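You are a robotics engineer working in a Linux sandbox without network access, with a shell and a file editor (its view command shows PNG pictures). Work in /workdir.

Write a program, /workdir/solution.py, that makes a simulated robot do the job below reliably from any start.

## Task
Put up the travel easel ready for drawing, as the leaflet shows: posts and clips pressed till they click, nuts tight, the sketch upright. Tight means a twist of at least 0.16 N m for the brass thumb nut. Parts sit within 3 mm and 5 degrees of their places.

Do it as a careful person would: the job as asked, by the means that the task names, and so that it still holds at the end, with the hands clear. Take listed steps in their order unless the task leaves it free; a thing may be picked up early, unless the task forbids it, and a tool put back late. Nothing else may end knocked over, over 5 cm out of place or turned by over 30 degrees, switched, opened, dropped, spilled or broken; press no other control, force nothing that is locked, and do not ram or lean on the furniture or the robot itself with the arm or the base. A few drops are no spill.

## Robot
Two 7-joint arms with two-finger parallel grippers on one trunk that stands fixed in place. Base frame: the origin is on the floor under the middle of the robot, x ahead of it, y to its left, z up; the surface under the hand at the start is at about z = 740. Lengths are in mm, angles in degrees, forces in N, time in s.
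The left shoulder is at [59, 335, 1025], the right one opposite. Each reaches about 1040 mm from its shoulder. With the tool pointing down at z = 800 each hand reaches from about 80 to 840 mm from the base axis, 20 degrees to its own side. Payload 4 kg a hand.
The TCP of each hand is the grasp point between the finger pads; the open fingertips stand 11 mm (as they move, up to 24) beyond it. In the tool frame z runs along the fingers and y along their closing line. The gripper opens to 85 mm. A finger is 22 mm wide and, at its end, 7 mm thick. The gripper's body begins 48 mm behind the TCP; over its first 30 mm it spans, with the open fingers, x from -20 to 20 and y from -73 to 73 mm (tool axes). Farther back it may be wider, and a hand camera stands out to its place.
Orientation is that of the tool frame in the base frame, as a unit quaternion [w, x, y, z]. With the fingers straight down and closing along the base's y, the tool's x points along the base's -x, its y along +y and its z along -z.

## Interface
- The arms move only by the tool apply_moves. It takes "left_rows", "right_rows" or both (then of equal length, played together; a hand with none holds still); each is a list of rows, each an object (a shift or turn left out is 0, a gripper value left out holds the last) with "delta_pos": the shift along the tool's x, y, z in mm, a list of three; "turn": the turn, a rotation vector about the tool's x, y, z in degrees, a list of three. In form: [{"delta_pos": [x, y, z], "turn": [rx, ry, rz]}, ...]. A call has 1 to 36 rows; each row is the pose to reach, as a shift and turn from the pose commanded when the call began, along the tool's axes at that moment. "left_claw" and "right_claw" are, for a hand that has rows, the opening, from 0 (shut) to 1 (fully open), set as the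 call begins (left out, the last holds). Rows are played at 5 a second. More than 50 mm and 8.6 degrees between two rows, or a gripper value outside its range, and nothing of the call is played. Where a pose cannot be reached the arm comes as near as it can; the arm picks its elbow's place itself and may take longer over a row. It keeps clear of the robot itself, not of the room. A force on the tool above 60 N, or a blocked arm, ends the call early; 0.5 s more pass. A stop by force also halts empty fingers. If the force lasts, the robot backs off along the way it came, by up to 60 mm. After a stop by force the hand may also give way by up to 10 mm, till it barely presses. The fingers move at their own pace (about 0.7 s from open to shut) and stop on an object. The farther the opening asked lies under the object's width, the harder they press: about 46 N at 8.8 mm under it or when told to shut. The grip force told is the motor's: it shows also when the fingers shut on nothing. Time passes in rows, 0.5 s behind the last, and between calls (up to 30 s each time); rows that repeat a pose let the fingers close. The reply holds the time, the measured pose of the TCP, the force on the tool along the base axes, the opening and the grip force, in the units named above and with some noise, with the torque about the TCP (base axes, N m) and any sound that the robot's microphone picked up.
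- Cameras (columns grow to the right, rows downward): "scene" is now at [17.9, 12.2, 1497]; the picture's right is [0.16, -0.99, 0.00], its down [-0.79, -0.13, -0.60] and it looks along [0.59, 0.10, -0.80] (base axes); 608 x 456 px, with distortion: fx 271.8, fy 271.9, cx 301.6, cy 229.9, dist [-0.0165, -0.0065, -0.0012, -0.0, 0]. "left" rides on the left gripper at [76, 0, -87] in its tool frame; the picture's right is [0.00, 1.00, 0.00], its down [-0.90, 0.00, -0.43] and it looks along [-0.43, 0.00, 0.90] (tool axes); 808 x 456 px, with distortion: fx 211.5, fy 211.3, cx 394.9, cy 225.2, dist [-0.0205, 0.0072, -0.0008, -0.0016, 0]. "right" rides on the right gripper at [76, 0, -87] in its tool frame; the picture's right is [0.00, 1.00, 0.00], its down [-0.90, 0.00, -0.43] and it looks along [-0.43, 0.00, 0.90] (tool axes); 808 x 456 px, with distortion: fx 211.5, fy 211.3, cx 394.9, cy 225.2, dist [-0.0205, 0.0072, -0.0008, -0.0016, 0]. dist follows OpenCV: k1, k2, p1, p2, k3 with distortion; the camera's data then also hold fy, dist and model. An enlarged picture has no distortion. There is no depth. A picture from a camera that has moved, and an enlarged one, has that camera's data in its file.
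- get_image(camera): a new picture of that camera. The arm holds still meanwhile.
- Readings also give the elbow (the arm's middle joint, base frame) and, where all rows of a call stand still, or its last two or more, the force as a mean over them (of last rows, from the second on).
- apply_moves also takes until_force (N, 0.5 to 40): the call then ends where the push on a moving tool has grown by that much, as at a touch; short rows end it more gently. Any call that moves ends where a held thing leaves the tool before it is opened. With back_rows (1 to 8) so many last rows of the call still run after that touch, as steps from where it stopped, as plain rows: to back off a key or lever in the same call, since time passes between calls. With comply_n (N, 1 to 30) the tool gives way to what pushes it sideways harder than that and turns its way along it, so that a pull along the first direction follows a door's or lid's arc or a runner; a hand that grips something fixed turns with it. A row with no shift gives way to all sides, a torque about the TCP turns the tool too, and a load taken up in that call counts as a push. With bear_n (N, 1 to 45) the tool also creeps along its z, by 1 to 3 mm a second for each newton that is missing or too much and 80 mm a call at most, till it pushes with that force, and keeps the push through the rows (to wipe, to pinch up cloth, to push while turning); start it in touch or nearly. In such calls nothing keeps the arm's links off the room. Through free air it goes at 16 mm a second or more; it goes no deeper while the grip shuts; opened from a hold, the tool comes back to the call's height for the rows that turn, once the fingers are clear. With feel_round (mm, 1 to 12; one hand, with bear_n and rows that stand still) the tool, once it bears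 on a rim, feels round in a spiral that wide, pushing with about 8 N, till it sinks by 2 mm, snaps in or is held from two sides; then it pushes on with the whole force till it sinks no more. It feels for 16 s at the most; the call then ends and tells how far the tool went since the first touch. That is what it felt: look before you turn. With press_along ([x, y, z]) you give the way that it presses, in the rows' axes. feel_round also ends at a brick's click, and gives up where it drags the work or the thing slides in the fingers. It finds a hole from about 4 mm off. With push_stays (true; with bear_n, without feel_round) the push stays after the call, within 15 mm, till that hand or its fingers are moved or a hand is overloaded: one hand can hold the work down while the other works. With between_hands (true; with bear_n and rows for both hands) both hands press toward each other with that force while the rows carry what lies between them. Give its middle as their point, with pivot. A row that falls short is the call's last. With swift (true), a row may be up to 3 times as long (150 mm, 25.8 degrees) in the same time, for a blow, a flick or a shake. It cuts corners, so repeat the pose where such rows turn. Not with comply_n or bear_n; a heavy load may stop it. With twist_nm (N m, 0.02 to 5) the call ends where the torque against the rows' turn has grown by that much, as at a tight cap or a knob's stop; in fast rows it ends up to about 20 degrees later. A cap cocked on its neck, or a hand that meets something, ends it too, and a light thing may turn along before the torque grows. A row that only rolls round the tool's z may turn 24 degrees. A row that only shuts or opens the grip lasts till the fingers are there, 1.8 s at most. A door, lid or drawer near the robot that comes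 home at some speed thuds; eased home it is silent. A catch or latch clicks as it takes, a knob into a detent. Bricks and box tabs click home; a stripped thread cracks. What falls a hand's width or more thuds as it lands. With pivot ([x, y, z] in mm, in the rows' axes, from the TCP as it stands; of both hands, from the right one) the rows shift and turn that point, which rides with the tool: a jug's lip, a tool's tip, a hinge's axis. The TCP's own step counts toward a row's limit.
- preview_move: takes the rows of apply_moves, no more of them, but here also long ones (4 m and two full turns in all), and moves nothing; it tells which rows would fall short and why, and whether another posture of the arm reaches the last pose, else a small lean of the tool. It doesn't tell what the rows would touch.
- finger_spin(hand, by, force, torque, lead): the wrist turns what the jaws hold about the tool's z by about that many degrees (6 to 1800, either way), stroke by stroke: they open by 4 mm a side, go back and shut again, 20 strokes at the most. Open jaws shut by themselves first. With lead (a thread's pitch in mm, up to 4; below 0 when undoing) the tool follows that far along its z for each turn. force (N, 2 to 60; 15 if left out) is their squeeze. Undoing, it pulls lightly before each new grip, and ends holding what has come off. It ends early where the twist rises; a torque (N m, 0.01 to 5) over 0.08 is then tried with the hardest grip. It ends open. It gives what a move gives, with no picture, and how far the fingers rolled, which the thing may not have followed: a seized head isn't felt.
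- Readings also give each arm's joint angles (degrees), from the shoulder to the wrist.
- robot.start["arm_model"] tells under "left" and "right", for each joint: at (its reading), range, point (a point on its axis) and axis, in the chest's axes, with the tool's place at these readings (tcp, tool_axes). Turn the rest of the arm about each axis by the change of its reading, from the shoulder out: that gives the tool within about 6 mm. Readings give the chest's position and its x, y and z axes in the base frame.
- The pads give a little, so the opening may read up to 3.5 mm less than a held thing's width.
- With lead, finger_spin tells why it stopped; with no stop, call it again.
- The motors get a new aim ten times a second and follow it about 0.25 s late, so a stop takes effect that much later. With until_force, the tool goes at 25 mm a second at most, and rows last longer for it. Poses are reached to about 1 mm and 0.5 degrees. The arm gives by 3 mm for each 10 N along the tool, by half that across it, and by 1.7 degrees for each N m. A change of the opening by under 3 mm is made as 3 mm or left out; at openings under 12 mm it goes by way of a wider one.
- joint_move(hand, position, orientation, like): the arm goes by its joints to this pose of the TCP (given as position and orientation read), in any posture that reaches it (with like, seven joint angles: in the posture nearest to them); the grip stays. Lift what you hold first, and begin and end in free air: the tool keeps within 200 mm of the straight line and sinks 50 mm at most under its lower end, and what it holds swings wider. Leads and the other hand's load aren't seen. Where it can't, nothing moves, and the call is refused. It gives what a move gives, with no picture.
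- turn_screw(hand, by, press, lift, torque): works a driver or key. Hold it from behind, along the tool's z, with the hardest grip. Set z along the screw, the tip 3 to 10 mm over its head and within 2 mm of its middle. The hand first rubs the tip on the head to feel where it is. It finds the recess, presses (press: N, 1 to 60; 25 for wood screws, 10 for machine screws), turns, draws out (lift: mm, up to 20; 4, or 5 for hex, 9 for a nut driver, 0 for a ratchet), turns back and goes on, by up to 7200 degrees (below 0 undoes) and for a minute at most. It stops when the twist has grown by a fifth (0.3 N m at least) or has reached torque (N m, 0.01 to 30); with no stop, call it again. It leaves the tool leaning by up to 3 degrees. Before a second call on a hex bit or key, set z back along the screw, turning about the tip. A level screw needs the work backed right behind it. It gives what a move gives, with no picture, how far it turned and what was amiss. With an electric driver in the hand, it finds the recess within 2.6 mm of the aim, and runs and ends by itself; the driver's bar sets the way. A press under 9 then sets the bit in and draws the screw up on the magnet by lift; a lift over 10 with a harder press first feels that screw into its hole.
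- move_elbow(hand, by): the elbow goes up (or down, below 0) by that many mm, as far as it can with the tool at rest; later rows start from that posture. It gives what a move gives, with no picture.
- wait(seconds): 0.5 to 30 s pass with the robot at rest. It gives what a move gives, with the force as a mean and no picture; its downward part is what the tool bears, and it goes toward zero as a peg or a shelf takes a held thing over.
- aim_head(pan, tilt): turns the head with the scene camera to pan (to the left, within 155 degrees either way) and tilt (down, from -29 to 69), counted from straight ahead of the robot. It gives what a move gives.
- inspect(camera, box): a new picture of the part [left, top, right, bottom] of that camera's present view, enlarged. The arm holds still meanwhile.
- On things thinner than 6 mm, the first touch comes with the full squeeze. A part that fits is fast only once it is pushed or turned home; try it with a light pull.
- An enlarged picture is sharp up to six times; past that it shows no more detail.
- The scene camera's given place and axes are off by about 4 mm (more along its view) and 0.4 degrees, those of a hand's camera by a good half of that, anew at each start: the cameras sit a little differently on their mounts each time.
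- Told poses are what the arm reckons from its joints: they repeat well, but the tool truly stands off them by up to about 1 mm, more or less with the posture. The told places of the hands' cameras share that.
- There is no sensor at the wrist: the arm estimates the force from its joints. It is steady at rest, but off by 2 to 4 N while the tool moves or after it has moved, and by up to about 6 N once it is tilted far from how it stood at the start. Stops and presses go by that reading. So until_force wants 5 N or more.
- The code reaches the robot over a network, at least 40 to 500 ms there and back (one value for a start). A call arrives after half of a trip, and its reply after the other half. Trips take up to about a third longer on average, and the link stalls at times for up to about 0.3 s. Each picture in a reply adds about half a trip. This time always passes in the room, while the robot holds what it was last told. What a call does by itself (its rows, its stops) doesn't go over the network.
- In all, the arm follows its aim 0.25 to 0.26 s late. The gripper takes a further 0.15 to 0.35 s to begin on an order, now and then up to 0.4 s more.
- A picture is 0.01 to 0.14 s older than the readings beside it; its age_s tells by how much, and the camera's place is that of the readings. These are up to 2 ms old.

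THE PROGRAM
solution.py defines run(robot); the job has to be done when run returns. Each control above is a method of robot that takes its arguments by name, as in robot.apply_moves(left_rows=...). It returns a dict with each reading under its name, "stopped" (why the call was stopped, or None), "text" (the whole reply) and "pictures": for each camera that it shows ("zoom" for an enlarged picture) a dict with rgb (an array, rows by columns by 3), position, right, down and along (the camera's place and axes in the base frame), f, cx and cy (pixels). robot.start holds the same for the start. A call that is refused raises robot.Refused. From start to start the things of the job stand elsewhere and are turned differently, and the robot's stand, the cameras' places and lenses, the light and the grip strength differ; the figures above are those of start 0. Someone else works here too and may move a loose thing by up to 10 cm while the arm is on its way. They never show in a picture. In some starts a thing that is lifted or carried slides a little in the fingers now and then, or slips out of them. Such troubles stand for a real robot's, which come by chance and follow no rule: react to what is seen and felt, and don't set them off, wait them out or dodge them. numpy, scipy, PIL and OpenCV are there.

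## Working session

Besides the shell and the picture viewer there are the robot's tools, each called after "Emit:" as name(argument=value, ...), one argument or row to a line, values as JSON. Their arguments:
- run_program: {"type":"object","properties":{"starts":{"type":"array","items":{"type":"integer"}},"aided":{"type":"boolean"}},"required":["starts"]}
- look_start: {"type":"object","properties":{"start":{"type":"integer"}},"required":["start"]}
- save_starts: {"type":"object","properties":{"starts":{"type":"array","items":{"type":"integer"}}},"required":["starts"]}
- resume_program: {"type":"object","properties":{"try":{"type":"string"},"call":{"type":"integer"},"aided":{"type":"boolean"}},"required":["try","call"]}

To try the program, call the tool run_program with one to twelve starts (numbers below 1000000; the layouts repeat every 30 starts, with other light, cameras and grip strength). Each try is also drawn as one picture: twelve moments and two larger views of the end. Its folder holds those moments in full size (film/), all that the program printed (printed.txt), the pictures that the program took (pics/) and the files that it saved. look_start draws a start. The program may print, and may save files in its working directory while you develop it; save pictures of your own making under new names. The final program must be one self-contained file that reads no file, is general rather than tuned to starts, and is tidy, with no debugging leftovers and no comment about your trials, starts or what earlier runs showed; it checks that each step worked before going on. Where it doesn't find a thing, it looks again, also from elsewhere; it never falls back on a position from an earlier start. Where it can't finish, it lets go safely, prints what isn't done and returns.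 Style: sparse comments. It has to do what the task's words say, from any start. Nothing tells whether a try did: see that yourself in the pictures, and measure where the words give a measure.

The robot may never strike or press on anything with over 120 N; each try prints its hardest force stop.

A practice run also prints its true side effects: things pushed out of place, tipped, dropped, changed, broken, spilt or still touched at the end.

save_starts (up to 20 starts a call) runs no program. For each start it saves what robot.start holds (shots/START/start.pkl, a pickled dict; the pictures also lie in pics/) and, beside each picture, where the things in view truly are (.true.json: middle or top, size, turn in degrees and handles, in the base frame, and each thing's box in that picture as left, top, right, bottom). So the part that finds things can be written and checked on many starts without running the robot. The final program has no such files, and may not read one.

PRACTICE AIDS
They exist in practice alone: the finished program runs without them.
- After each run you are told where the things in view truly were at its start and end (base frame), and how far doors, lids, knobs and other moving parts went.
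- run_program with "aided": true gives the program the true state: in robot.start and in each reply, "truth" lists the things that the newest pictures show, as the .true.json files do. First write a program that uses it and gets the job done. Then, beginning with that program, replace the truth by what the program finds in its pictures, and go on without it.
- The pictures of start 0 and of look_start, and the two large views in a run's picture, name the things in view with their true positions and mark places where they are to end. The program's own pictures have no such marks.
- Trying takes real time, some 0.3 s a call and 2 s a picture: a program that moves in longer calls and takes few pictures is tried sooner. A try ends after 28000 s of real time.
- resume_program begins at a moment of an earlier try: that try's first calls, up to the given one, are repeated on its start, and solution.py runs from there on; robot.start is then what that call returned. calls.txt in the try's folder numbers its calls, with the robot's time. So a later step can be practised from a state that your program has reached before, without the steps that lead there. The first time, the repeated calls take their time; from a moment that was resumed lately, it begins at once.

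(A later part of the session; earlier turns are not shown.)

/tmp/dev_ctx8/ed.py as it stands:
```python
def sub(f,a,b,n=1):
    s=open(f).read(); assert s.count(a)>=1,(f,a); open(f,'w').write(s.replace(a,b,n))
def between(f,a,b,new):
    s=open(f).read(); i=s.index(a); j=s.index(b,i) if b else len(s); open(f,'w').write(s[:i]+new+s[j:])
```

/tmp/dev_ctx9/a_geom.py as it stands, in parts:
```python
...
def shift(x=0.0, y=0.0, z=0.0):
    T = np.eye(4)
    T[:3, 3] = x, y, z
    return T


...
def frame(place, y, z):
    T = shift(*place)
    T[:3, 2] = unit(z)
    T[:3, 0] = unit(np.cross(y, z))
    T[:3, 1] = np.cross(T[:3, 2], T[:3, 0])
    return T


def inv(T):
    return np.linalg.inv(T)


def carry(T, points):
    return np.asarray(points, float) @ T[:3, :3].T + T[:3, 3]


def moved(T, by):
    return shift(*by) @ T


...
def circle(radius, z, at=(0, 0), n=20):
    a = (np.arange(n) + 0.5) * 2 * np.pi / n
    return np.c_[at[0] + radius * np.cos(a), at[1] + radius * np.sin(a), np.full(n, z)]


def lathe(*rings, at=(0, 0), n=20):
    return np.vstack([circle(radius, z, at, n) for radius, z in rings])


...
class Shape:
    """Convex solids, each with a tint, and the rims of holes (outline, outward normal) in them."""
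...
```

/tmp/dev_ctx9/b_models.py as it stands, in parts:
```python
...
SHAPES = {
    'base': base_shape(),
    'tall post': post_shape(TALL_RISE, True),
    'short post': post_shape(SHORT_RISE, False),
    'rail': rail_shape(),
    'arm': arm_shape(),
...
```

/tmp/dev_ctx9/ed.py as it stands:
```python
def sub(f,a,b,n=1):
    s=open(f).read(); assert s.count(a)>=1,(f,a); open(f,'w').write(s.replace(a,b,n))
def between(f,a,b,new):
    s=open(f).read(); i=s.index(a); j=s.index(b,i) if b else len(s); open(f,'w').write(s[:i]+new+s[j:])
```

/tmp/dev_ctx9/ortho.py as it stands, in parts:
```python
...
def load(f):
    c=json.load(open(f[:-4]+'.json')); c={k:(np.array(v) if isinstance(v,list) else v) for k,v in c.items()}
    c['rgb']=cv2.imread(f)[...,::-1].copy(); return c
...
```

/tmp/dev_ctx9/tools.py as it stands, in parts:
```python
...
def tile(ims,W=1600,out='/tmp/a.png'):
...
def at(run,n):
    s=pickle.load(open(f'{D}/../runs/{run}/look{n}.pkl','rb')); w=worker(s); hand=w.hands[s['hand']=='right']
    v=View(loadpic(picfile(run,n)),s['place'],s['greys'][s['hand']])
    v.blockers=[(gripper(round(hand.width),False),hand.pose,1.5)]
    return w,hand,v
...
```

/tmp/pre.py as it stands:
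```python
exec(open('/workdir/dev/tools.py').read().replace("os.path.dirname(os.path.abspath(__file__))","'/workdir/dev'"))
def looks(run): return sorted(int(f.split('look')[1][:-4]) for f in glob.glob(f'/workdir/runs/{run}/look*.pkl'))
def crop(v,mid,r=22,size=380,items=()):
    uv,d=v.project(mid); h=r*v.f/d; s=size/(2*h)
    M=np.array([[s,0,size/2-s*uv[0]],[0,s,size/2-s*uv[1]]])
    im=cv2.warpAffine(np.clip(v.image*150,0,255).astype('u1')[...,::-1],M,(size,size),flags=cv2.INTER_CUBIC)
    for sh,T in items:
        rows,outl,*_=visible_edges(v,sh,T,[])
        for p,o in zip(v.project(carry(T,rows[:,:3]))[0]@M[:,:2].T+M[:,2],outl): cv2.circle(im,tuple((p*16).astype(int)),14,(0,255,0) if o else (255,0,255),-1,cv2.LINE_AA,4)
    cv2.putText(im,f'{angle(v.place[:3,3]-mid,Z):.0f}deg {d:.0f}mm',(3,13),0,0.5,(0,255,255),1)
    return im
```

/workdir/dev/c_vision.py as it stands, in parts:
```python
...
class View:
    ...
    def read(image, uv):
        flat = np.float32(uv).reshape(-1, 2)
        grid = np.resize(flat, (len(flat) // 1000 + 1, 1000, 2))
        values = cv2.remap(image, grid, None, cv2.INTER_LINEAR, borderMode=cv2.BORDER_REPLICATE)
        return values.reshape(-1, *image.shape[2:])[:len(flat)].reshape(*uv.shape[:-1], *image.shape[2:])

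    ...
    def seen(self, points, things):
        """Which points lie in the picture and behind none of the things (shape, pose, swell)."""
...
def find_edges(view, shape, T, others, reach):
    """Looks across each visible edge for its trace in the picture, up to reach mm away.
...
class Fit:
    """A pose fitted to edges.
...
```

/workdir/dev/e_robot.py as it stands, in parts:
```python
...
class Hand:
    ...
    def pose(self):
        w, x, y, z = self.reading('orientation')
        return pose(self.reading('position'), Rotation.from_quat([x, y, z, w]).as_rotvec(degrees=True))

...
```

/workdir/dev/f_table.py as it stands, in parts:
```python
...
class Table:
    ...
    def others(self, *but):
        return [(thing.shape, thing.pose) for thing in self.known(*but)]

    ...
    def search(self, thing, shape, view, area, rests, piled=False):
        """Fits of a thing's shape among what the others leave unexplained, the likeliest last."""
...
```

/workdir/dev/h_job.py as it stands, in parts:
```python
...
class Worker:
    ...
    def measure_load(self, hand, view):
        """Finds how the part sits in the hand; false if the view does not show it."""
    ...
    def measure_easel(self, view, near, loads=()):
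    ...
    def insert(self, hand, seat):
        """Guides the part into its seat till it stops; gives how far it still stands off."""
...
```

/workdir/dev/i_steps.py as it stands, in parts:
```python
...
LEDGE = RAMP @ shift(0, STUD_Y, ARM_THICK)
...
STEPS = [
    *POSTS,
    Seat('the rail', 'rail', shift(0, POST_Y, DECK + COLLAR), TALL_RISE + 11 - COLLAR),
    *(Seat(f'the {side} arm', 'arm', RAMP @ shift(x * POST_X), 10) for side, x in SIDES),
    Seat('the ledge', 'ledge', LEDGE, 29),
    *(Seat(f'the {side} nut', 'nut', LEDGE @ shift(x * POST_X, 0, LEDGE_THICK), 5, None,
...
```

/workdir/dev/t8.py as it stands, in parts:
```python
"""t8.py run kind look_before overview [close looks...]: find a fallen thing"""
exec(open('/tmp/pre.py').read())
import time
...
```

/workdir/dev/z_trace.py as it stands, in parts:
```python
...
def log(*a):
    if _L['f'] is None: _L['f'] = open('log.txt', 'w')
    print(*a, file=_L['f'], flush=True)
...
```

```bash
cd /workdir/dev; ls /tmp/dev_ctx*; diff <(cat /tmp/dev_ctx8/c_vision.py) c_vision.py; diff /tmp/dev_ctx8/e_robot.py e_robot.py; diff /tmp/dev_ctx8/i_steps.py i_steps.py;  diff /tmp/dev_ctx8/a_geom.py a_geom.py
```

```text
/tmp/dev_ctx4:
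a_geom.py
b_models.py
build.py
c_vision.py
d_search.py
e_robot.py
ed.py
f_table.py
g_plan.py
h_job.py
i_steps.py
k1.py
lg.sh
lg2.sh
m1.py
m2.py
m3.py
m4.py
m5.py
m6.py
metro.py
mont.py
ortho.py
p1.py
p2.py
p3.py
plib.py
probe_lib.py
s1.py
t1.py
t2.py
t3.py
t4.py
t5.py
tools.py
z_trace.py

/tmp/dev_ctx5:
a_geom.py
b_models.py
build.py
c_vision.py
d_search.py
dry.py
e_robot.py
ed.py
f_table.py
g_plan.py
h_job.py
i_steps.py
k1.py
lg.sh
lg2.sh
m1.py
m2.py
m3.py
m4.py
m5.py
m6.py
metro.py
mont.py
ortho.py
p1.py
p2.py
p3.py
plib.py
probe_lib.py
s1.py
t1.py
t2.py
t3.py
t4.py
t5.py
t6.py
tools.py
z_trace.py

/tmp/dev_ctx6:
a_geom.py
b_models.py
build.py
c_vision.py
checks.py
clips.py
d_search.py
dry.py
dry30.py
e_robot.py
ed.py
f_table.py
g_plan.py
h_job.py
i_steps.py
k1.py
lg.sh
lg2.sh
m1.py
m2.py
m3.py
m4.py
m5.py
m6.py
margin.py
metro.py
mont.py
ortho.py
p1.py
p2.py
p3.py
plib.py
probe_lib.py
s1.py
slips.py
t1.py
t2.py
t3.py
t4.py
t5.py
t6.py
t7.py
tools.py
truth.py
z_trace.py

/tmp/dev_ctx7:
a_geom.py
b_models.py
build.py
c_vision.py
checks.py
clips.py
d_search.py
dry.py
dry30.py
e_robot.py
ed.py
f_table.py
g_plan.py
h_job.py
i_steps.py
k1.py
lg.sh
lg2.sh
m1.py
m2.py
m3.py
m4.py
m5.py
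m6.py
margin.py
metro.py
mont.py
ortho.py
p1.py
p2.py
p3.py
plib.py
probe_lib.py
s1.py
sabotage.py
slips.py
t1.py
t2.py
t3.py
t4.py
t5.py
t6.py
t7.py
tools.py
truth.py
y_extra.py
z_trace.py

/tmp/dev_ctx8:
a_geom.py
b_models.py
build.py
c_vision.py
checks.py
clips.py
d_search.py
dry.py
dry30.py
e_robot.py
ed.py
f_table.py
g_plan.py
h_job.py
i_steps.py
k1.py
lg.sh
lg2.sh
m1.py
m2.py
m3.py
m4.py
m5.py
m6.py
margin.py
mc.py
metro.py
mont.py
ortho.py
p1.py
p2.py
p3.py
plib.py
probe_lib.py
s1.py
sabotage.py
slips.py
t1.py
t2.py
t3.py
t4.py
t5.py
t6.py
t7.py
t8.py
tools.py
truth.py
z_trace.py

/tmp/dev_ctx9:
a_geom.py
b_models.py
build.py
c_vision.py
checks.py
clips.py
d_search.py
dry.py
dry30.py
e_robot.py
ed.py
f_table.py
g_plan.py
h_job.py
i_steps.py
k1.py
lab.py
lg.sh
lg2.sh
m1.py
m2.py
m3.py
m4.py
m5.py
m6.py
margin.py
mc.py
metro.py
mont.py
ortho.py
p1.py
p2.py
p3.py
plib.py
probe_lib.py
s1.py
sabotage.py
slips.py
t1.py
t2.py
t3.py
t4.py
t5.py
t6.py
t7.py
t8.py
tools.py
truth.py
y_extra.py
z_trace.py
13c13
<         self.place, self.f = place, picture['f']
---
>         self.place, self.f, self.grey = place, picture['f'], grey
48a49,50
>         golden = ramp(yellow - 1.3 * np.abs(red), 0.2, 0.4) * ramp(yellow + 0.2 * ramp(light, 1.1, 1.4), 0.45, 0.65)
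>         glare = ramp(self.image[..., 1] * self.grey[1], 210, 230) * ramp(red, 0.13, 0.08)
52c54
<             'brass': ramp(yellow - 1.3 * np.abs(red), 0.2, 0.4) * ramp(yellow + 0.2 * ramp(light, 1.1, 1.4), 0.45, 0.65),
---
>             'brass': np.maximum(golden, 0.7 * glare),
92c92
<         return joints[1] < 3 or abs(joints[2]) > limit or abs(joints[4]) > 120
---
>         return joints[1] < 3 or abs(joints[2]) > limit or abs(joints[4]) > 120 or joints[5] < -15
150c150
<         """Pushes along a direction with this force, and keeps the push; gives how far it went."""
---
>         """Pushes one way with this force and keeps the push; gives how far the hand went."""
234c234,235
<         self.table.attach(self.part, seat.place)
---
>         aside = carry(inv(self.easel.pose @ seat.place), self.part.middle)[0] if seat.kind in SHEETS else 0
>         self.table.attach(self.part, seat.place @ shift(aside))
244c245
<             except Trouble as trouble:
---
>             except Exception as trouble:
252c253
<     with contextlib.suppress(Trouble):
---
>     with contextlib.suppress(Exception):
256c257
<         with contextlib.suppress(Trouble):
---
>         with contextlib.suppress(Exception):
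122c122
<     a = np.arange(n) * 2 * np.pi / n
---
>     a = (np.arange(n) + 0.5) * 2 * np.pi / n
142c142,143
<         self.middle = (self.corners.min(0) + self.corners.max(0)) / 2
---
>         self.size = np.ptp(self.corners, axis=0)
>         self.middle = self.corners.min(0) + self.size / 2
160,161c161
<         d = points @ self.planes[:, :3].T + self.planes[:, 3]
<         return np.maximum.reduceat(d, self.first, axis=1).min(1)
---
>         return np.min([(faces[:, :3] @ points.T + faces[:, 3:]).max(0) for faces in self.faces], 0)
218c218
<         for plane in hull.equations:
---
>         for plane in sorted(hull.equations, key=lambda plane: -np.abs(plane[:3]).max().round(4)):
228a229,240
> 
> 
> def gap(shape, T, cloud):
>     """The least distance, up to 40 mm, from a shape at T to a cloud of points."""
>     points = T[:3, :3].T @ cloud.T - (T[:3, 3] @ T[:3, :3])[:, None]
>     near = (np.abs(points - shape.middle[:, None]) < shape.size[:, None] / 2 + 40).all(0)
>     return shape.depth(points[:, near].T).min(initial=40)
> 
> 
> def headroom(shape, T):
>     """How far the shape's lowest corner stands over the table."""
>     return (T[..., 2, :3] @ shape.corners.T).min(-1) + T[..., 2, 3] - TABLE
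```

```bash
cd /workdir/runs; cat > /tmp/n2.py <<'E'
import re,glob,sys,pickle
out=[]
for run in sorted(glob.glob('/workdir/runs/02[458]_*')):
    L=open(run+'/log.txt').read().splitlines(); on=False; first=False
    for k,l in enumerate(L):
        if l.startswith('=== step'): on='nut' in l; first=True; side=l.split()[4]
        if on and first and l.startswith('> aim'):
            last=k
        if on and first and 'feel left' in l and 'last' in dir() and last and k-last<14:
            n=int(re.search(r'#(\d+)',next(x for x in L[last::-1] if x.lstrip().startswith('#')))[1])+1
            fits=[x for x in L[last:k] if 'fits' in x][-1].split()[1:]
            hand=L[last].split()[2]
            out.append((run[14:],n,side,hand,float(l.split()[-1]))); first=False; last=None
            F=re.search(r'F(\[[^]]*\])',L[k-1])[1]
            print(*out[-1],F,' '.join(f[:4] for f in fits), [x for x in L[:k] if 'held' in x][-1].strip())
pickle.dump(out,open('/tmp/nutcases.pkl','wb'))
E
python /tmp/n2.py
```

```text
024_start12 257 left right 2.2 [-0.6,1.4,1.6] 0.84 0.84 0.52 0.68 0.85 0.55 held [ 0.7  0.1 26.9] r[ 127.  -127.1   -0.1]
024_start12 281 right left 2.4 [-3.9,2.0,5.2] 0.96 held [ 0.4 -0.  27.2] r[-127.5 -126.7    0.1]
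024_start13 253 left right 3.1 [0.5,-2.7,6.8] 0.95 held [-0.3  0.  26.5] r[-127.2 -127.3    0.3]
024_start13 276 right left 2.2 [-1.5,0.8,4.5] 0.95 held [ 0.7  0.1 26.9] r[127.7 126.8  -0.9]
024_start14 233 left right 2.6 [-3.0,-1.9,5.6] 0.96 held [-0.2 -0.  26. ] r[ 127.5 -126.8   -0.6]
024_start14 251 right right 2.8 [-4.1,-2.3,6.6] 0.97 held [-0.1 -0.  25.9] r[ 127.1 -127.1   -0.6]
024_start16 236 left right 2.4 [1.6,-0.2,3.7] 1.00 held [ 0.4 -0.  26.6] r[-126.9 -127.1   -0.1]
024_start16 260 right left 2.5 [0.3,1.7,5.1] 1.00 held [-0.5  0.  27.1] r[127.  127.5  -0.1]
024_start17 216 left right 6.1 [-1.5,2.2,0.6] 1.00 held [ 0.2 -0.1 26.8] r[-155.8   89.8    0. ]
024_start17 255 right right 2.5 [-3.9,-1.6,6.2] 0.98 held [-0.7 -0.  27. ] r[-127.4 -126.9    0. ]
024_start20 315 left right 2.3 [-3.8,-4.0,5.0] 0.72 0.86 0.70 0.48 0.90 0.52 held [-0.   0.  27.2] r[ 127.4 -126.9   -0.1]
024_start20 338 right left 2.4 [-3.8,0.5,5.1] 0.97 held [-0.5 -0.  27.4] r[-127.3 -126.8    0.1]
024_start21 226 left right 2.7 [-2.4,-2.1,6.9] 1.00 held [-0.5 -0.  26.7] r[-127.4  126.8   -0.1]
024_start21 250 right left 3.1 [-3.4,2.7,6.8] 0.99 held [-0.4  0.  26.4] r[-126.9 -127.4    0.1]
024_start48 189 left right 6.3 [0.0,-1.1,2.0] 0.99 held [-0.2 -0.  27.4] r[ 127.2 -127.    -0.2]
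024_start48 240 right left 5.9 [-0.6,-0.1,0.6] 0.82 0.82 0.42 0.35 0.83 0.50 held [-0.3  0.1 28.1] r[ 90.2 155.6  -0.3]
025_start22 270 left right 2.0 [0.1,0.1,4.6] 0.96 held [-0.2  0.  26.5] r[ 127.1 -127.    -0.1]
025_start22 303 right left 2.5 [-2.9,-1.5,7.4] 0.90 held [ 0.7  0.  27.1] r[-127.2 -127.2    0.3]
025_start23 225 left right 2.5 [-0.7,-0.8,3.5] 0.91 held [-0.5  0.1 25.8] r[ 126.9 -127.1    0.1]
025_start23 262 right left 2.7 [-3.9,1.9,6.2] 0.92 held [-0.7 -0.  26.5] r[-127.2  127.2    0.2]
025_start26 304 left right 2.8 [-2.6,-2.3,5.3] 0.81 0.81 0.66 0.36 0.80 0.49 held [ 0.7  0.  26.8] r[155.3 -89.7  -0.5]
025_start26 328 right left 2.1 [-1.6,1.5,6.2] 0.77 0.76 0.63 0.44 0.76 0.47 held [ 0.8  0.  26.6] r[126.9 127.6  -0. ]
025_start28 213 left left 5.7 [-1.0,-0.6,1.5] 0.93 held [-0.5 -0.  26.4] r[ 126.9 -127.4   -0.2]
025_start28 235 right right 2.2 [-1.1,-0.6,4.9] 0.92 held [-0.   0.  26.6] r[127.1 126.9   0.2]
025_start29 227 left right 2.2 [-1.3,-0.7,5.0] 0.98 held [-0.3 -0.1 26.9] r[-126.9  127.5    0.3]
025_start29 265 right right 2.5 [0.0,-1.1,5.1] 0.91 held [-0.6  0.  26.7] r[  47.  -173.5    0.2]
025_start37 245 left right 2.9 [1.0,-0.3,3.6] 0.56 0.99 0.55 0.50 held [-0.4 -0.  26.5] r[ 127.3 -126.9    0. ]
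025_start37 263 right right 2.4 [-1.6,-0.5,5.5] 0.97 held [-0.2 -0.  27.5] r[ 126.8 -127.7    0. ]
025_start57 204 left right 6.2 [0.5,-1.5,-0.3] 0.98 held [ 0.3 -0.  26.8] r[ 127.4 -126.5   -0.8]
025_start57 239 right right 3.0 [-1.1,-2.1,4.2] 0.94 held [ 0.9 -0.  26.7] r[-127.2 -127.     0.4]
028_start115 243 left right 7.7 [-0.8,-0.7,0.1] 0.73 0.73 0.48 0.50 0.73 0.43 held [ 1.  -0.  26.2] r[ -87.6 -152.3    3.5]
028_start115 347 right left 8.3 [-0.7,0.6,2.5] 0.71 0.71 0.49 0.46 0.71 0.48 held [ 1.7  0.  29.1] r[  88.3 -152.2   -3.7]
028_start120 203 left left 6.3 [0.1,-0.2,2.4] 0.73 0.72 0.46 0.62 0.81 0.45 held [ 0.4  0.  26.9] r[-127.2  127.3   -0.1]
028_start121 204 left right 6.0 [-3.3,0.7,2.1] 0.99 held [-0.4  0.1 26.9] r[ 127.1 -127.     0.3]
028_start121 230 right left 10.7 [-1.2,-0.6,2.9] 0.81 0.82 0.56 0.42 0.81 0.37 held [ 6.6 -0.  22.3] r[ 122.6 -122.8   -9.8]
028_start122 249 left right 6.9 [0.7,0.7,0.7] 0.98 held [ 0.1  0.1 26.6] r[126.9 127.4   0. ]
028_start122 269 right right 2.3 [-1.0,0.5,4.5] 0.92 held [-0.3 -0.  26. ] r[-127.   127.5   -0.1]
028_start123 204 left right 1.7 [-1.5,0.4,4.1] 0.92 held [-0.2 -0.  28.4] r[ 127.6 -127.     0.3]
028_start123 230 right left 9.1 [-3.2,-1.0,0.2] 0.92 held [ 2.8  0.  24.3] r[ 124.9 -124.5   -5.8]
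028_start124 233 left right 6.7 [-0.8,-0.1,3.9] 0.76 0.76 0.45 0.47 0.76 0.53 held [ 0.2  0.  27. ] r[127.  127.1  -0.2]
028_start124 260 right left 10.7 [1.3,1.4,3.5] 0.85 0.85 0.33 0.33 0.84 0.49 held [ 3.2  0.1 23.4] r[ 122.7 -122.7   -9. ]
028_start125 292 left right 2.5 [1.1,-0.1,2.5] 0.79 0.79 0.46 0.34 0.79 0.43 held [ 0.4 -0.1 26.3] r[-126.9 -127.5   -0.4]
028_start125 313 right right 8.2 [-0.9,-0.5,-2.7] 0.87 0.88 0.44 0.41 0.94 0.43 held [ 2.  -0.  24.6] r[   0.1 -175.1    0.1]
028_start126 218 left right 6.7 [-1.5,0.0,0.2] 0.95 held [ 0.4 -0.1 26.5] r[ 124.8 -124.7   -5.4]
028_start126 244 right left 2.6 [-3.2,0.0,5.0] 0.92 held [ 0.1 -0.  26.8] r[-126.9  127.6   -0.3]
```

```bash
cd /workdir/dev; grep -A2 "'nut': Shape" /tmp/dev_ctx8/b_models.py /tmp/dev_ctx7/b_models.py; grep -A9 "def measure_load" /tmp/dev_ctx8/h_job.py;  cat > /tmp/x.py <<'E'
exec(open('/tmp/pre.py').read())
ims=[]
for run,n,side,hn,left in pickle.load(open('/tmp/nutcases.pkl','rb')):
    if not run.startswith('028'): continue
    w,h,v=at(run,n); sh=h.thing.shape; T0=h.pose@h.held
    f0=Fit(sh,T0,v,w.table.others(),(1.2, 0.4, 1.2, 0.4, 0.8, 0.4),h.pose)
    w.measure_load(h,v); T=h.pose@h.held
    f=Fit(sh,T,v,w.table.others(),(.01,)*6,h.pose,1)
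    print(run,n,f'{f0.support:.2f}/{f0.tint:.2f} ev{f0.evidence:.0f}',(inv(h.pose)@f0.pose)[:3,3].round(1),'->',f'{f.support:.2f}/{f.tint:.2f} ev{f.evidence:.0f}',h.held[:3,3].round(1))
    im=crop(v,carry(T0,sh.middle),24,395,[(sh,T)]); cv2.putText(im,f'{run[-3:]} {n} f{left}',(3,35),0,.6,(0,255,255)); ims.append(im)
tile(ims)
E
python /tmp/x.py
```

```text
/tmp/dev_ctx8/b_models.py:    'nut': Shape([(lathe((7.5, 3), (11.9, 5), (11.9, 13)), 'brass'), (lathe((7.5, 0), (7.5, 3)), 'brass')],
/tmp/dev_ctx8/b_models.py-                 [(circle(3.3, 0), -Z), (circle(3.3, 13), Z)], step=0.8),
/tmp/dev_ctx8/b_models.py-    'board': board_shape(),
--
/tmp/dev_ctx7/b_models.py:    'nut': Shape([(lathe((11.2, 3), (11.8, 3.6), (11.8, 12.4), (11.2, 13)), 'brass'),
/tmp/dev_ctx7/b_models.py-                  (lathe((7, 0), (7, 3)), 'brass')],
/tmp/dev_ctx7/b_models.py-                 [(circle(3.3, 0), -Z), (circle(3.3, 13), Z)], step=0.8),
    def measure_load(self, hand, view):
        """Finds how the part sits in the hand; false if the view does not show it."""
        thing, tool = hand.thing, hand.pose
        fit = wide_fit(thing.shape, tool @ hand.held, view, self.table.others(),
                       (1.2, 0.4, 1.2, 0.4, 0.8, 0.4), (9, 0, 9, 0, 15, 0), tool)
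        if fit.support > 0.5:
            hand.held = inv(tool) @ fit.pose
        return fit.support > PLAIN.get(thing.kind, 0.5)

    def measure_easel(self, view, near, loads=()):
028_start115 243 0.98/0.92 ev80 [ 1.  -0.  26.2] -> 0.98/0.92 ev81 [ 1.  -0.  26.2]
028_start115 347 0.92/0.88 ev71 [ 1.7  0.  29.1] -> 0.91/0.88 ev70 [ 1.7  0.  29.1]
028_start120 203 0.88/0.92 ev78 [ 0.4  0.  26.9] -> 0.88/0.92 ev78 [ 0.4  0.  26.9]
028_start121 204 0.88/0.90 ev76 [-0.4  0.1 26.9] -> 0.88/0.90 ev76 [-0.4  0.1 26.9]
028_start121 230 0.97/0.89 ev75 [ 6.6 -0.  22.3] -> 0.96/0.89 ev72 [ 6.6 -0.  22.3]
028_start122 249 0.89/0.90 ev77 [ 0.1  0.1 26.6] -> 0.89/0.90 ev78 [ 0.1  0.1 26.6]
028_start122 269 0.86/0.92 ev73 [-0.3 -0.  26. ] -> 0.86/0.92 ev74 [-0.3 -0.  26. ]
028_start123 204 0.89/0.90 ev78 [-0.2 -0.  28.4] -> 0.89/0.90 ev78 [-0.2 -0.  28.4]
028_start123 230 0.93/0.89 ev61 [ 2.8  0.  24.3] -> 0.91/0.89 ev57 [ 2.8  0.  24.3]
028_start124 233 0.91/0.91 ev82 [ 0.2  0.  27. ] -> 0.91/0.91 ev82 [ 0.2  0.  27. ]
028_start124 260 0.94/0.86 ev81 [ 3.2  0.1 23.4] -> 0.94/0.86 ev81 [ 3.2  0.1 23.4]
028_start125 292 0.88/0.90 ev78 [ 0.4 -0.1 26.3] -> 0.86/0.90 ev74 [ 0.4 -0.1 26.3]
028_start125 313 0.98/0.86 ev76 [ 2.  -0.  24.6] -> 0.98/0.86 ev76 [ 2.  -0.  24.6]
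028_start126 218 0.93/0.91 ev76 [ 0.4 -0.1 26.5] -> 0.93/0.91 ev76 [ 0.4 -0.1 26.5]
028_start126 244 0.88/0.91 ev70 [ 0.1 -0.  26.8] -> 0.88/0.91 ev70 [ 0.1 -0.  26.8]
```

View /tmp/a.png

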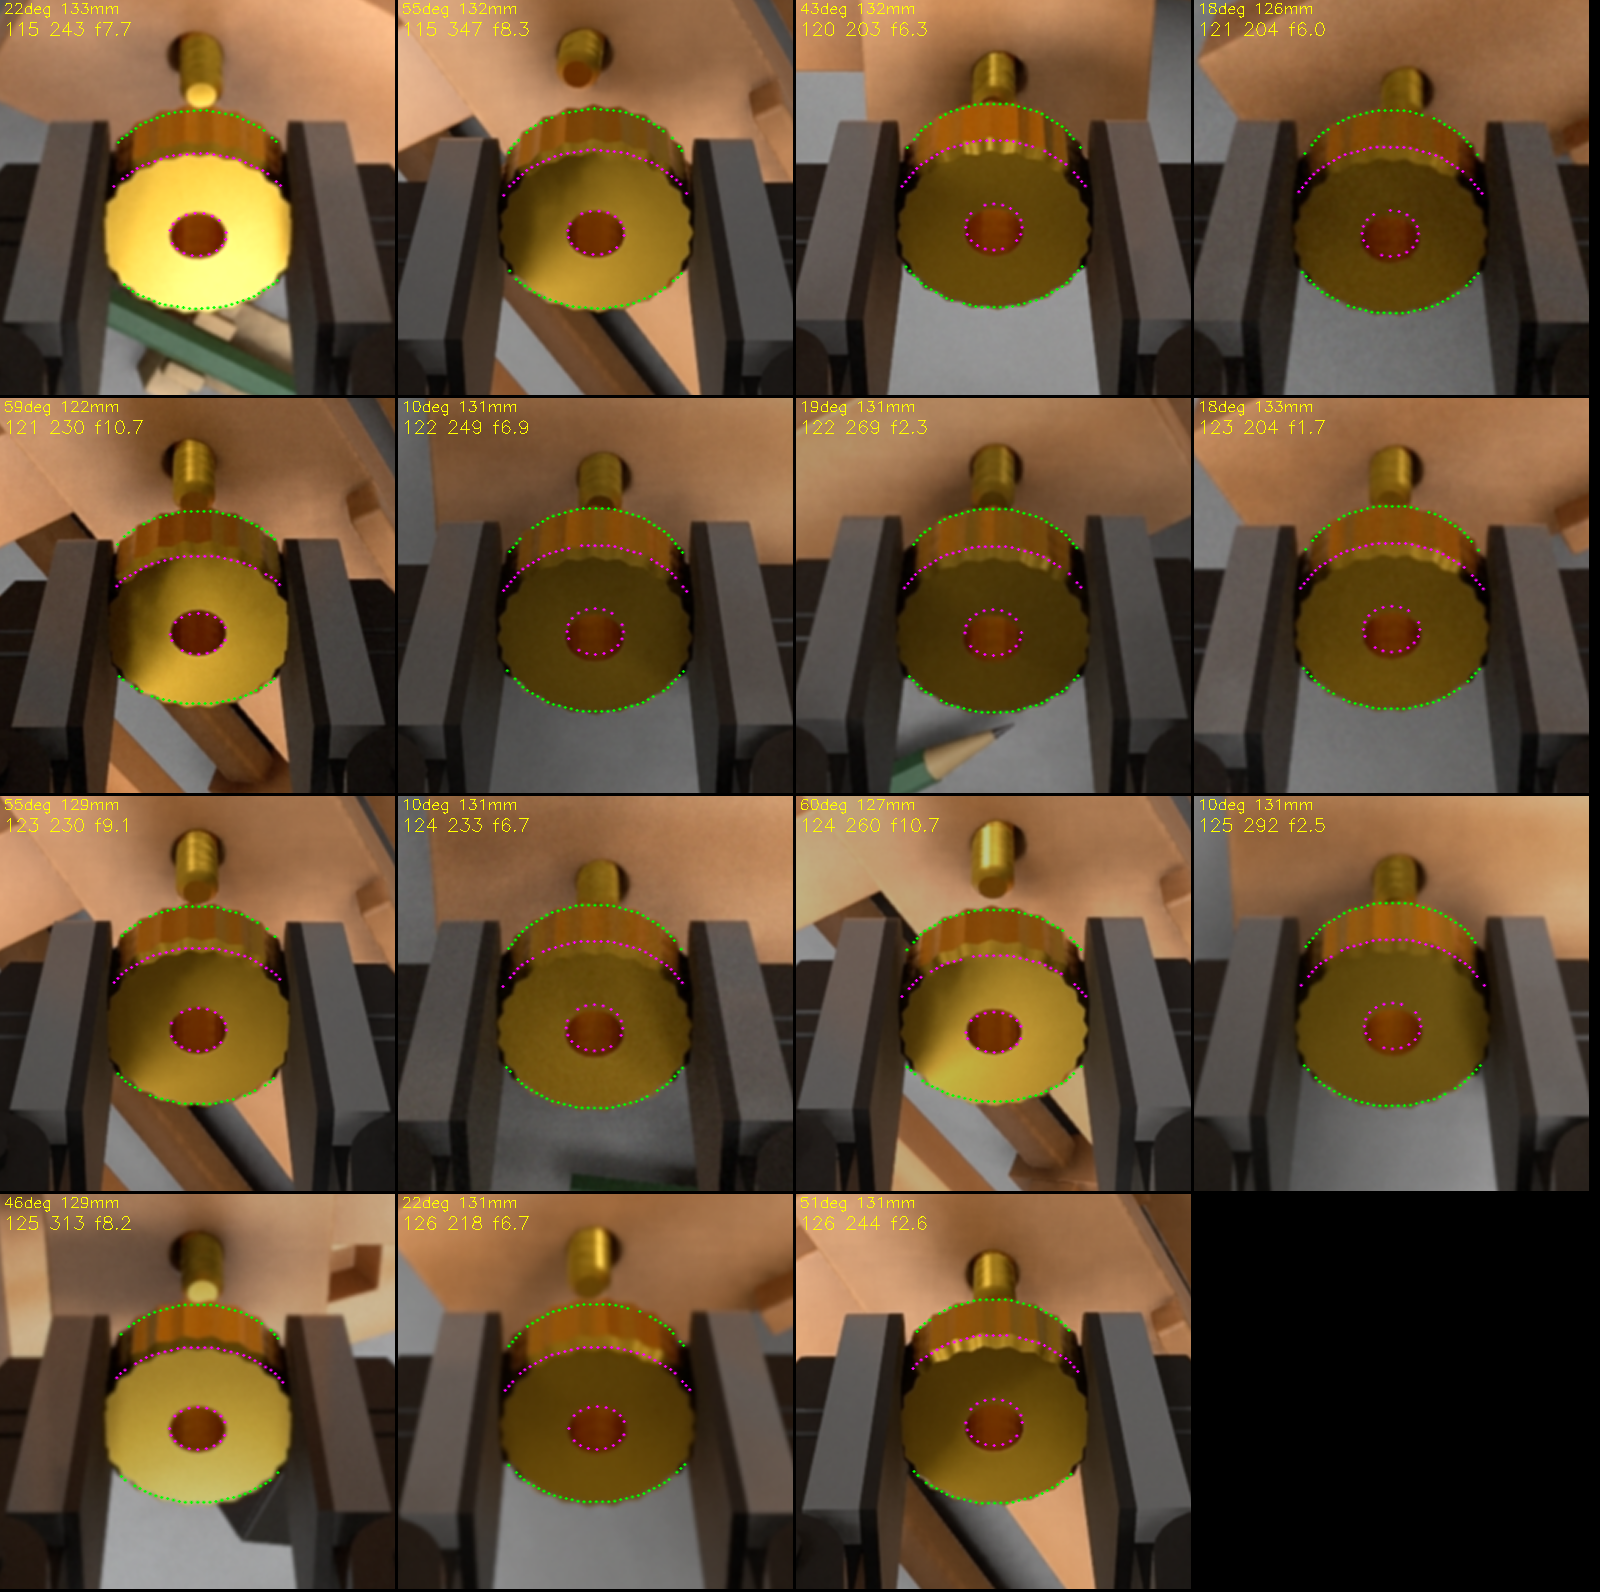

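```bash
cd /workdir/dev; cat > /tmp/x.py <<'E'
exec(open('/tmp/pre.py').read())
import re
cases=[]
for run in sorted(os.path.basename(r) for r in glob.glob('/workdir/runs/02[458]_*')):
    L=open(f'/workdir/runs/{run}/log.txt').read().splitlines(); on=False
    for k,l in enumerate(L):
        if l.startswith('=== step'): on='nut' in l; first=True
        if on and first and l.startswith('> aim'):
            n=int(re.search(r'#(\d+)',next(x for x in L[k::-1] if x.lstrip().startswith('#')))[1])+1; first=False
            w,h,v=at(run,n); v.tints; cases.append((run,n,h.pose,h.held,v))
def nut(r,rt,zc,zl,top=13,hole=3.3): return Shape([(lathe((7.5, 3), (r, zl), (r, zc),(rt,top)), 'brass'), (lathe((7.5, 0), (7.5, 3)), 'brass')],[(circle(hole, 0), -Z), (circle(hole, top), Z)], step=0.8)
for p in [(11.9,11.89,12.99,5),(11.8,11.2,12.4,3.6),(11.8,11.2,12.2,5),(11.8,11,12,5),(11.8,11,12,4.5),(11.9,11,12,5),(11.7,11,12,5),(11.8,11.3,12,5),(11.8,10.7,12,5),(11.8,11,12,5,13,3.1),(11.8,11,12,5,13,3.5)]:
    sh=nut(*p); R=[]
    for run,n,tool,held,v in cases:
        f=Fit(sh,tool@held,v,[],(1.2, 0.4, 1.2, 0.4, 0.8, 0.4),tool)
        pts,planes,wt,px,out,_=find_edges(v,sh,f.pose,[],0.9); miss=(carry(f.pose,pts)*planes[:,:3]).sum(1)+planes[:,3]
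        R.append([f.support,np.sqrt(np.mean(miss[wt>0]**2)),*(inv(tool)@f.pose-held)[:3,3],f.change[4]])
    R=np.array(R); print(p,'support %.3f min %.2f rms %.3f'%(R[:,0].mean(),R[:,0].min(),R[:,1].mean()),'mean',R[:,2:].mean(0),'sd',R[:,2:].std(0))
E
python /tmp/x.py
```

```text
(11.9, 11.89, 12.99, 5) support 0.867 min 0.79 rms 0.261 mean [ 0.41 -0.03 -0.16  0.07] sd [0.45 0.07 0.3  0.06]
(11.8, 11.2, 12.4, 3.6) support 0.989 min 0.83 rms 0.132 mean [-0.06 -0.02 -0.4   0.15] sd [0.46 0.08 0.31 0.06]
(11.8, 11.2, 12.2, 5) support 0.980 min 0.81 rms 0.272 mean [ 0.87 -0.02 -1.29  0.04] sd [0.44 0.07 0.3  0.07]
(11.8, 11, 12, 5) support 0.971 min 0.78 rms 0.291 mean [ 0.92 -0.03 -1.5   0.02] sd [0.42 0.07 0.3  0.06]
(11.8, 11, 12, 4.5) support 0.982 min 0.80 rms 0.225 mean [ 0.64 -0.03 -1.28  0.07] sd [0.44 0.07 0.3  0.05]
(11.9, 11, 12, 5) support 0.978 min 0.78 rms 0.254 mean [ 0.75 -0.03 -1.29 -0.  ] sd [0.43 0.07 0.3  0.07]
(11.7, 11, 12, 5) support 0.965 min 0.80 rms 0.326 mean [ 1.06 -0.01 -1.66  0.03] sd [0.39 0.07 0.29 0.05]
(11.8, 11.3, 12, 5) support 0.902 min 0.69 rms 0.356 mean [ 0.76 -0.02 -1.09  0.16] sd [0.37 0.07 0.29 0.1 ]
(11.8, 10.7, 12, 5) support 0.972 min 0.80 rms 0.294 mean [ 0.9  -0.03 -1.52 -0.03] sd [0.41 0.07 0.3  0.06]
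(11.8, 11, 12, 5, 13, 3.1) support 0.970 min 0.82 rms 0.297 mean [ 0.94 -0.03 -1.5  -0.07] sd [0.44 0.07 0.31 0.05]
(11.8, 11, 12, 5, 13, 3.5) support 0.959 min 0.80 rms 0.309 mean [ 0.87 -0.03 -1.41 -0.1 ] sd [0.42 0.07 0.29 0.06]
```

```bash
cd /workdir/dev; cat > /tmp/x.py <<'E'
exec(open('/tmp/pre.py').read())
cases=[]
def P(mid,z):
    T=frame((0,0,0),np.cross(z,(0.3,0.2,0.1)),z); return moved(T,np.array(mid)-carry(T,(0,0,6.5)))
for n,mid,z in [(391,(623.5,-138,751.8),(.95,.32,0)),(418,(627,-141,751.8),(.94,.33,0)),(421,(627,-141,751.8),(.94,.33,0)),(438,(658.7,-68.4,746.5),(0,0,-1)),(441,(658.3,-68,746.5),(0,0,-1)),(445,(659,-68.9,746.5),(0,0,-1)),(449,(658.3,-68,746.5),(0,0,-1))]:
    w,h,v=at('027_start33',n); v.blockers=[]; cases.append((v,P(mid,z)))
def nut(rh,zh,ri,zl): return Shape([(lathe((ri, zh), (11.8, zl), (11.8, 12.4),(11.2,13)), 'brass'), (lathe((rh, 0), (rh, zh)), 'brass')],[(circle(3.3, 0), -Z), (circle(3.3, 13), Z)], step=0.8)
ims=[]
for p in [(7.5,3,7.5,5),(7,3,11.2,3.6),(7.5,3,7.5,3.6),(7.2,3,7.2,3.6),(7,3,7,3.6),(7,3,7,4),(7.2,3,11.2,3.6),(7.2,3.5,11.2,4.1),(7,3.3,7,3.6)]:
    sh=nut(*p); R=[]
    for v,T in cases:
        f=Fit(sh,T,v,[],(4,4,.5,.5,.5,4)); f=Fit(sh,f.pose,v,[],(4,4,.5,.5,.5,4),reach=1.5)
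        pts,planes,wt,px,out,_=find_edges(v,sh,f.pose,[],0.9); miss=(carry(f.pose,pts)*planes[:,:3]).sum(1)+planes[:,3]
        R.append([f.support,np.sqrt(np.mean(miss[wt>0]**2)),f.evidence])
        if p in((7,3,11.2,3.6),(7,3,7,3.6)): ims.append(crop(v,carry(T,sh.middle),17,225,[(sh,f.pose)]))
    R=np.array(R); print(p,R.mean(0),R[:,0])
tile(ims)
E
python /tmp/x.py
```

```text
(7.5, 3, 7.5, 5) [ 0.74  0.35 90.8 ] [0.73 0.67 0.78 0.73 0.72 0.74 0.8 ]
(7, 3, 11.2, 3.6) [ 0.81  0.35 86.  ] [0.76 0.7  0.82 0.84 0.88 0.8  0.86]
(7.5, 3, 7.5, 3.6) [  0.83   0.28 106.11] [0.77 0.81 0.7  0.94 0.85 0.89 0.88]
(7.2, 3, 7.2, 3.6) [  0.85   0.33 106.29] [0.76 0.82 0.81 0.92 0.89 0.9  0.85]
(7, 3, 7, 3.6) [ 0.76  0.37 83.2 ] [0.71 0.78 0.76 0.77 0.76 0.76 0.8 ]
(7, 3, 7, 4) [  0.84   0.33 107.26] [0.79 0.81 0.81 0.84 0.89 0.86 0.86]
(7.2, 3, 11.2, 3.6) [  0.87   0.29 104.97] [0.78 0.7  0.82 0.94 0.97 0.92 0.98]
(7.2, 3.5, 11.2, 4.1) [  0.89   0.28 101.14] [0.83 0.81 0.86 0.89 0.97 0.9  0.93]
(7, 3.3, 7, 3.6) [ 0.76  0.38 83.71] [0.67 0.76 0.74 0.8  0.82 0.75 0.81]
```

View /tmp/a.png

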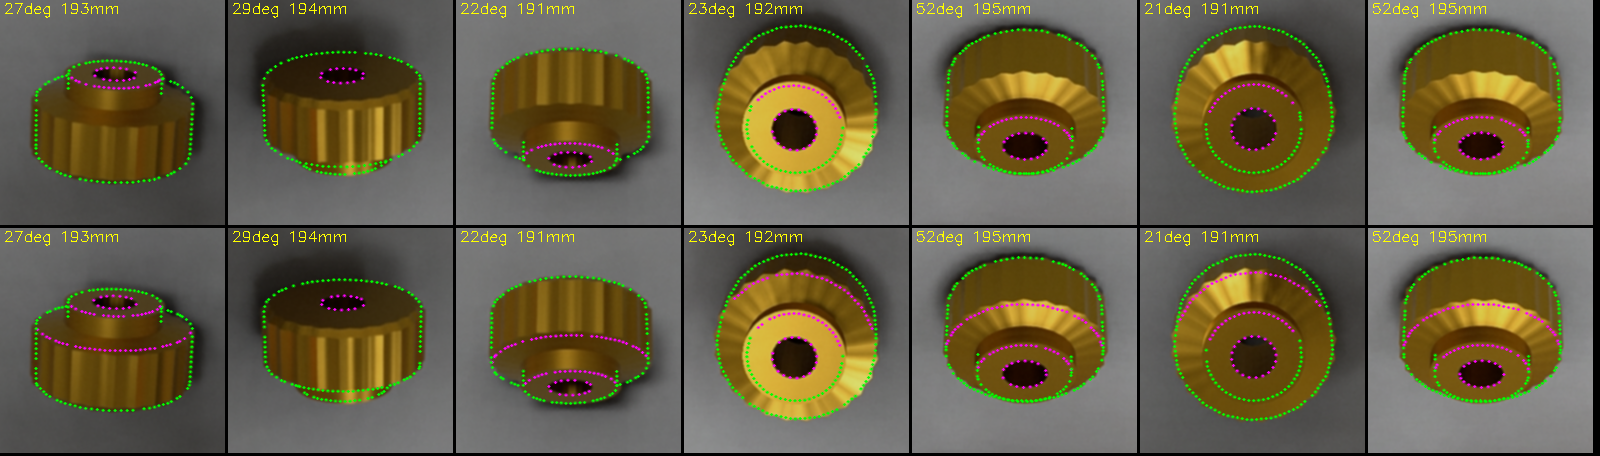

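```bash
cd /workdir/dev; cat > /tmp/e1.py <<'E'
import sys; sys.path.insert(0,'/workdir/dev')
from ed import *
sub('b_models.py',"""Shape([(lathe((7.5, 3), (11.9, 5), (11.9, 13)), 'brass'), (lathe((7.5, 0), (7.5, 3)), 'brass')],
""","""Shape([(lathe((11.2, 3), (11.8, 3.6), (11.8, 12.4), (11.2, 13)), 'brass'),
                  (lathe((7.4, 0), (7.4, 3)), 'brass')],
""")
E
python /tmp/e1.py; cat > /tmp/x.py <<'E'
exec(open('/tmp/pre.py').read())
STUD=Shape([(lathe((3,-3),(3,9.6),(2.3,10.4),n=16),'brass')],step=0.4)
ims=[]
for run,n,side,hn,left in pickle.load(open('/tmp/nutcases.pkl','rb')):
    w,h,v=at(run,n); sh=h.thing.shape; seat=STEPS[8+(side=='right')]
    w.measure_load(h,v); T=h.pose@h.held
    w.measure_easel(v,(w.easel.pose@seat.release)[:3,3],[(sh,T)])
    P=w.easel.pose@seat.place
    axes=frame(P[:3,3],h.pose[:3,1],P[:3,2])
    led=(SHAPES['ledge'],w.easel.pose@LEDGE@shift(z=2))
    f=Fit(STUD,P,v,[(sh,T),led],(1.5,1.5,.2,.2,.2,.01),axes,2.5)
    tip=v.seen(carry(P,[(0,0,10.4)]),[(sh,T,0.5)])[0]
    print(run[2:],n,side[0],hn[0],left,'stud',f.change[:3].round(1),f'{f.support:.2f}','tip' if tip else '', 'easel frame',(carry(inv(P),f.pose[:3,3])).round(1)[:2])
    if len(ims)<32: im=crop(v,carry(P,(0,0,6)),11,195,[(STUD,f.pose)]); cv2.putText(im,f'{run[-3:]} {n} f{left}',(3,30),0,.5,(0,255,255)); ims.append(im)
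tile(ims)
E
python /tmp/x.py
```

```text
4_start12 257 l r 2.2 stud [0. 0. 0.] 0.00  easel frame [0. 0.]
4_start12 281 r l 2.4 stud [-1.1 -0.5 -0. ] 1.00 tip easel frame [-0.5  1.1]
4_start13 253 l r 3.1 stud [0. 0. 0.] 0.00  easel frame [-0.  0.]
4_start13 276 r l 2.2 stud [-0.2 -0.  -0. ] 1.00  easel frame [-0.   0.2]
4_start14 233 l r 2.6 stud [0.2 0.7 0. ] 1.00  easel frame [0.5 0.5]
4_start14 251 r r 2.8 stud [0.1 0.7 0. ] 1.00  easel frame [0.5 0.6]
4_start16 236 l r 2.4 stud [-0.2 -0.2  0. ] 1.00  easel frame [-0.2  0.2]
4_start16 260 r l 2.5 stud [0. 0. 0.] 0.00  easel frame [0. 0.]
4_start17 216 l r 6.1 stud [0. 0. 0.] 0.00  easel frame [0. 0.]
4_start17 255 r r 2.5 stud [-0.9 -0.3 -0. ] 1.00 tip easel frame [-0.3  0.9]
4_start20 315 l r 2.3 stud [0. 0. 0.] 0.00  easel frame [0. 0.]
4_start20 338 r l 2.4 stud [-0.   0.1  0. ] 1.00  easel frame [0.1 0. ]
4_start21 226 l r 2.7 stud [0. 0. 0.] 0.00  easel frame [ 0. -0.]
4_start21 250 r l 3.1 stud [0.  0.1 0. ] 1.00  easel frame [ 0.1 -0. ]
4_start48 189 l r 6.3 stud [0. 0. 0.] 0.00  easel frame [0. 0.]
4_start48 240 r l 5.9 stud [0. 0. 0.] 0.00  easel frame [0. 0.]
5_start22 270 l r 2.0 stud [0.1 0.8 0. ] 1.00  easel frame [0.5 0.6]
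5_start22 303 r l 2.5 stud [-0.1 -0.5  0. ] 1.00  easel frame [0.3 0.4]
5_start23 225 l r 2.5 stud [0.  0.8 0. ] 1.00  easel frame [0.4 0.7]
5_start23 262 r l 2.7 stud [-0.  -0.1  0. ] 1.00  easel frame [0.1 0.1]
5_start26 304 l r 2.8 stud [-0.   0.4  0. ] 1.00  easel frame [-0.   0.4]
5_start26 328 r l 2.1 stud [0. 0. 0.] 0.00  easel frame [-0.  0.]
5_start28 213 l l 5.7 stud [-0.5  0.7 -0. ] 1.00  easel frame [0.4 0.8]
5_start28 235 r r 2.2 stud [0. 0. 0.] 0.00  easel frame [0. 0.]
5_start29 227 l r 2.2 stud [0.1 0.7 0. ] 1.00  easel frame [0.4 0.6]
5_start29 265 r r 2.5 stud [-0.  -0.2 -0. ] 1.00  easel frame [-0.2  0. ]
5_start37 245 l r 2.9 stud [0. 0. 0.] 0.00  easel frame [-0.  0.]
5_start37 263 r r 2.4 stud [-0.9  0.  -0. ] 1.00  easel frame [-0.4  0.8]
5_start57 204 l r 6.2 stud [ 0.  -0.5  0. ] 1.00  easel frame [-0.5  0.2]
5_start57 239 r r 3.0 stud [-0.2 -0.2 -0. ] 1.00  easel frame [-0.2  0.2]
8_start115 243 l r 7.7 stud [-1.3  0.4 -0. ] 1.00 tip easel frame [-0.3  1.3]
8_start115 347 r l 8.3 stud [ 1.4 -1.2  0. ] 0.15 tip easel frame [-0.6  1.7]
8_start120 203 l l 6.3 stud [-0.1 -0.9  0. ] 1.00  easel frame [0.1 0.9]
8_start121 204 l r 6.0 stud [0. 0. 0.] 0.00  easel frame [-0. -0.]
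8_start121 230 r l 10.7 stud [ 0.2 -0.8  0. ] 0.96 tip easel frame [0.3 0.8]
8_start122 249 l r 6.9 stud [-0.2 -0.2  0. ] 1.00  easel frame [-0.2  0.2]
8_start122 269 r r 2.3 stud [ 0.1 -0.4 -0. ] 1.00 tip easel frame [-0.4  0.1]
8_start123 204 l r 1.7 stud [ 0.1 -0.6  0. ] 1.00  easel frame [-0.6  0.2]
8_start123 230 r l 9.1 stud [-0.4 -0.3 -0. ] 1.00 tip easel frame [0.5 0. ]
8_start124 233 l r 6.7 stud [-0.2  0.   0. ] 1.00  easel frame [0.  0.2]
8_start124 260 r l 10.7 stud [-0.6 -0.4 -0. ] 0.97 tip easel frame [0.8 0.1]
8_start125 292 l r 2.5 stud [-0.2 -0.1  0. ] 1.00  easel frame [-0.1  0.2]
8_start125 313 r r 8.2 stud [-1.2  0.7 -0. ] 0.97 tip easel frame [-1.2  0.7]
8_start126 218 l r 6.7 stud [-1.6 -0.7 -0. ] 1.00 tip easel frame [0.2 1.7]
8_start126 244 r l 2.6 stud [-0.1  0.   0. ] 1.00  easel frame [ 0. -0.]
```

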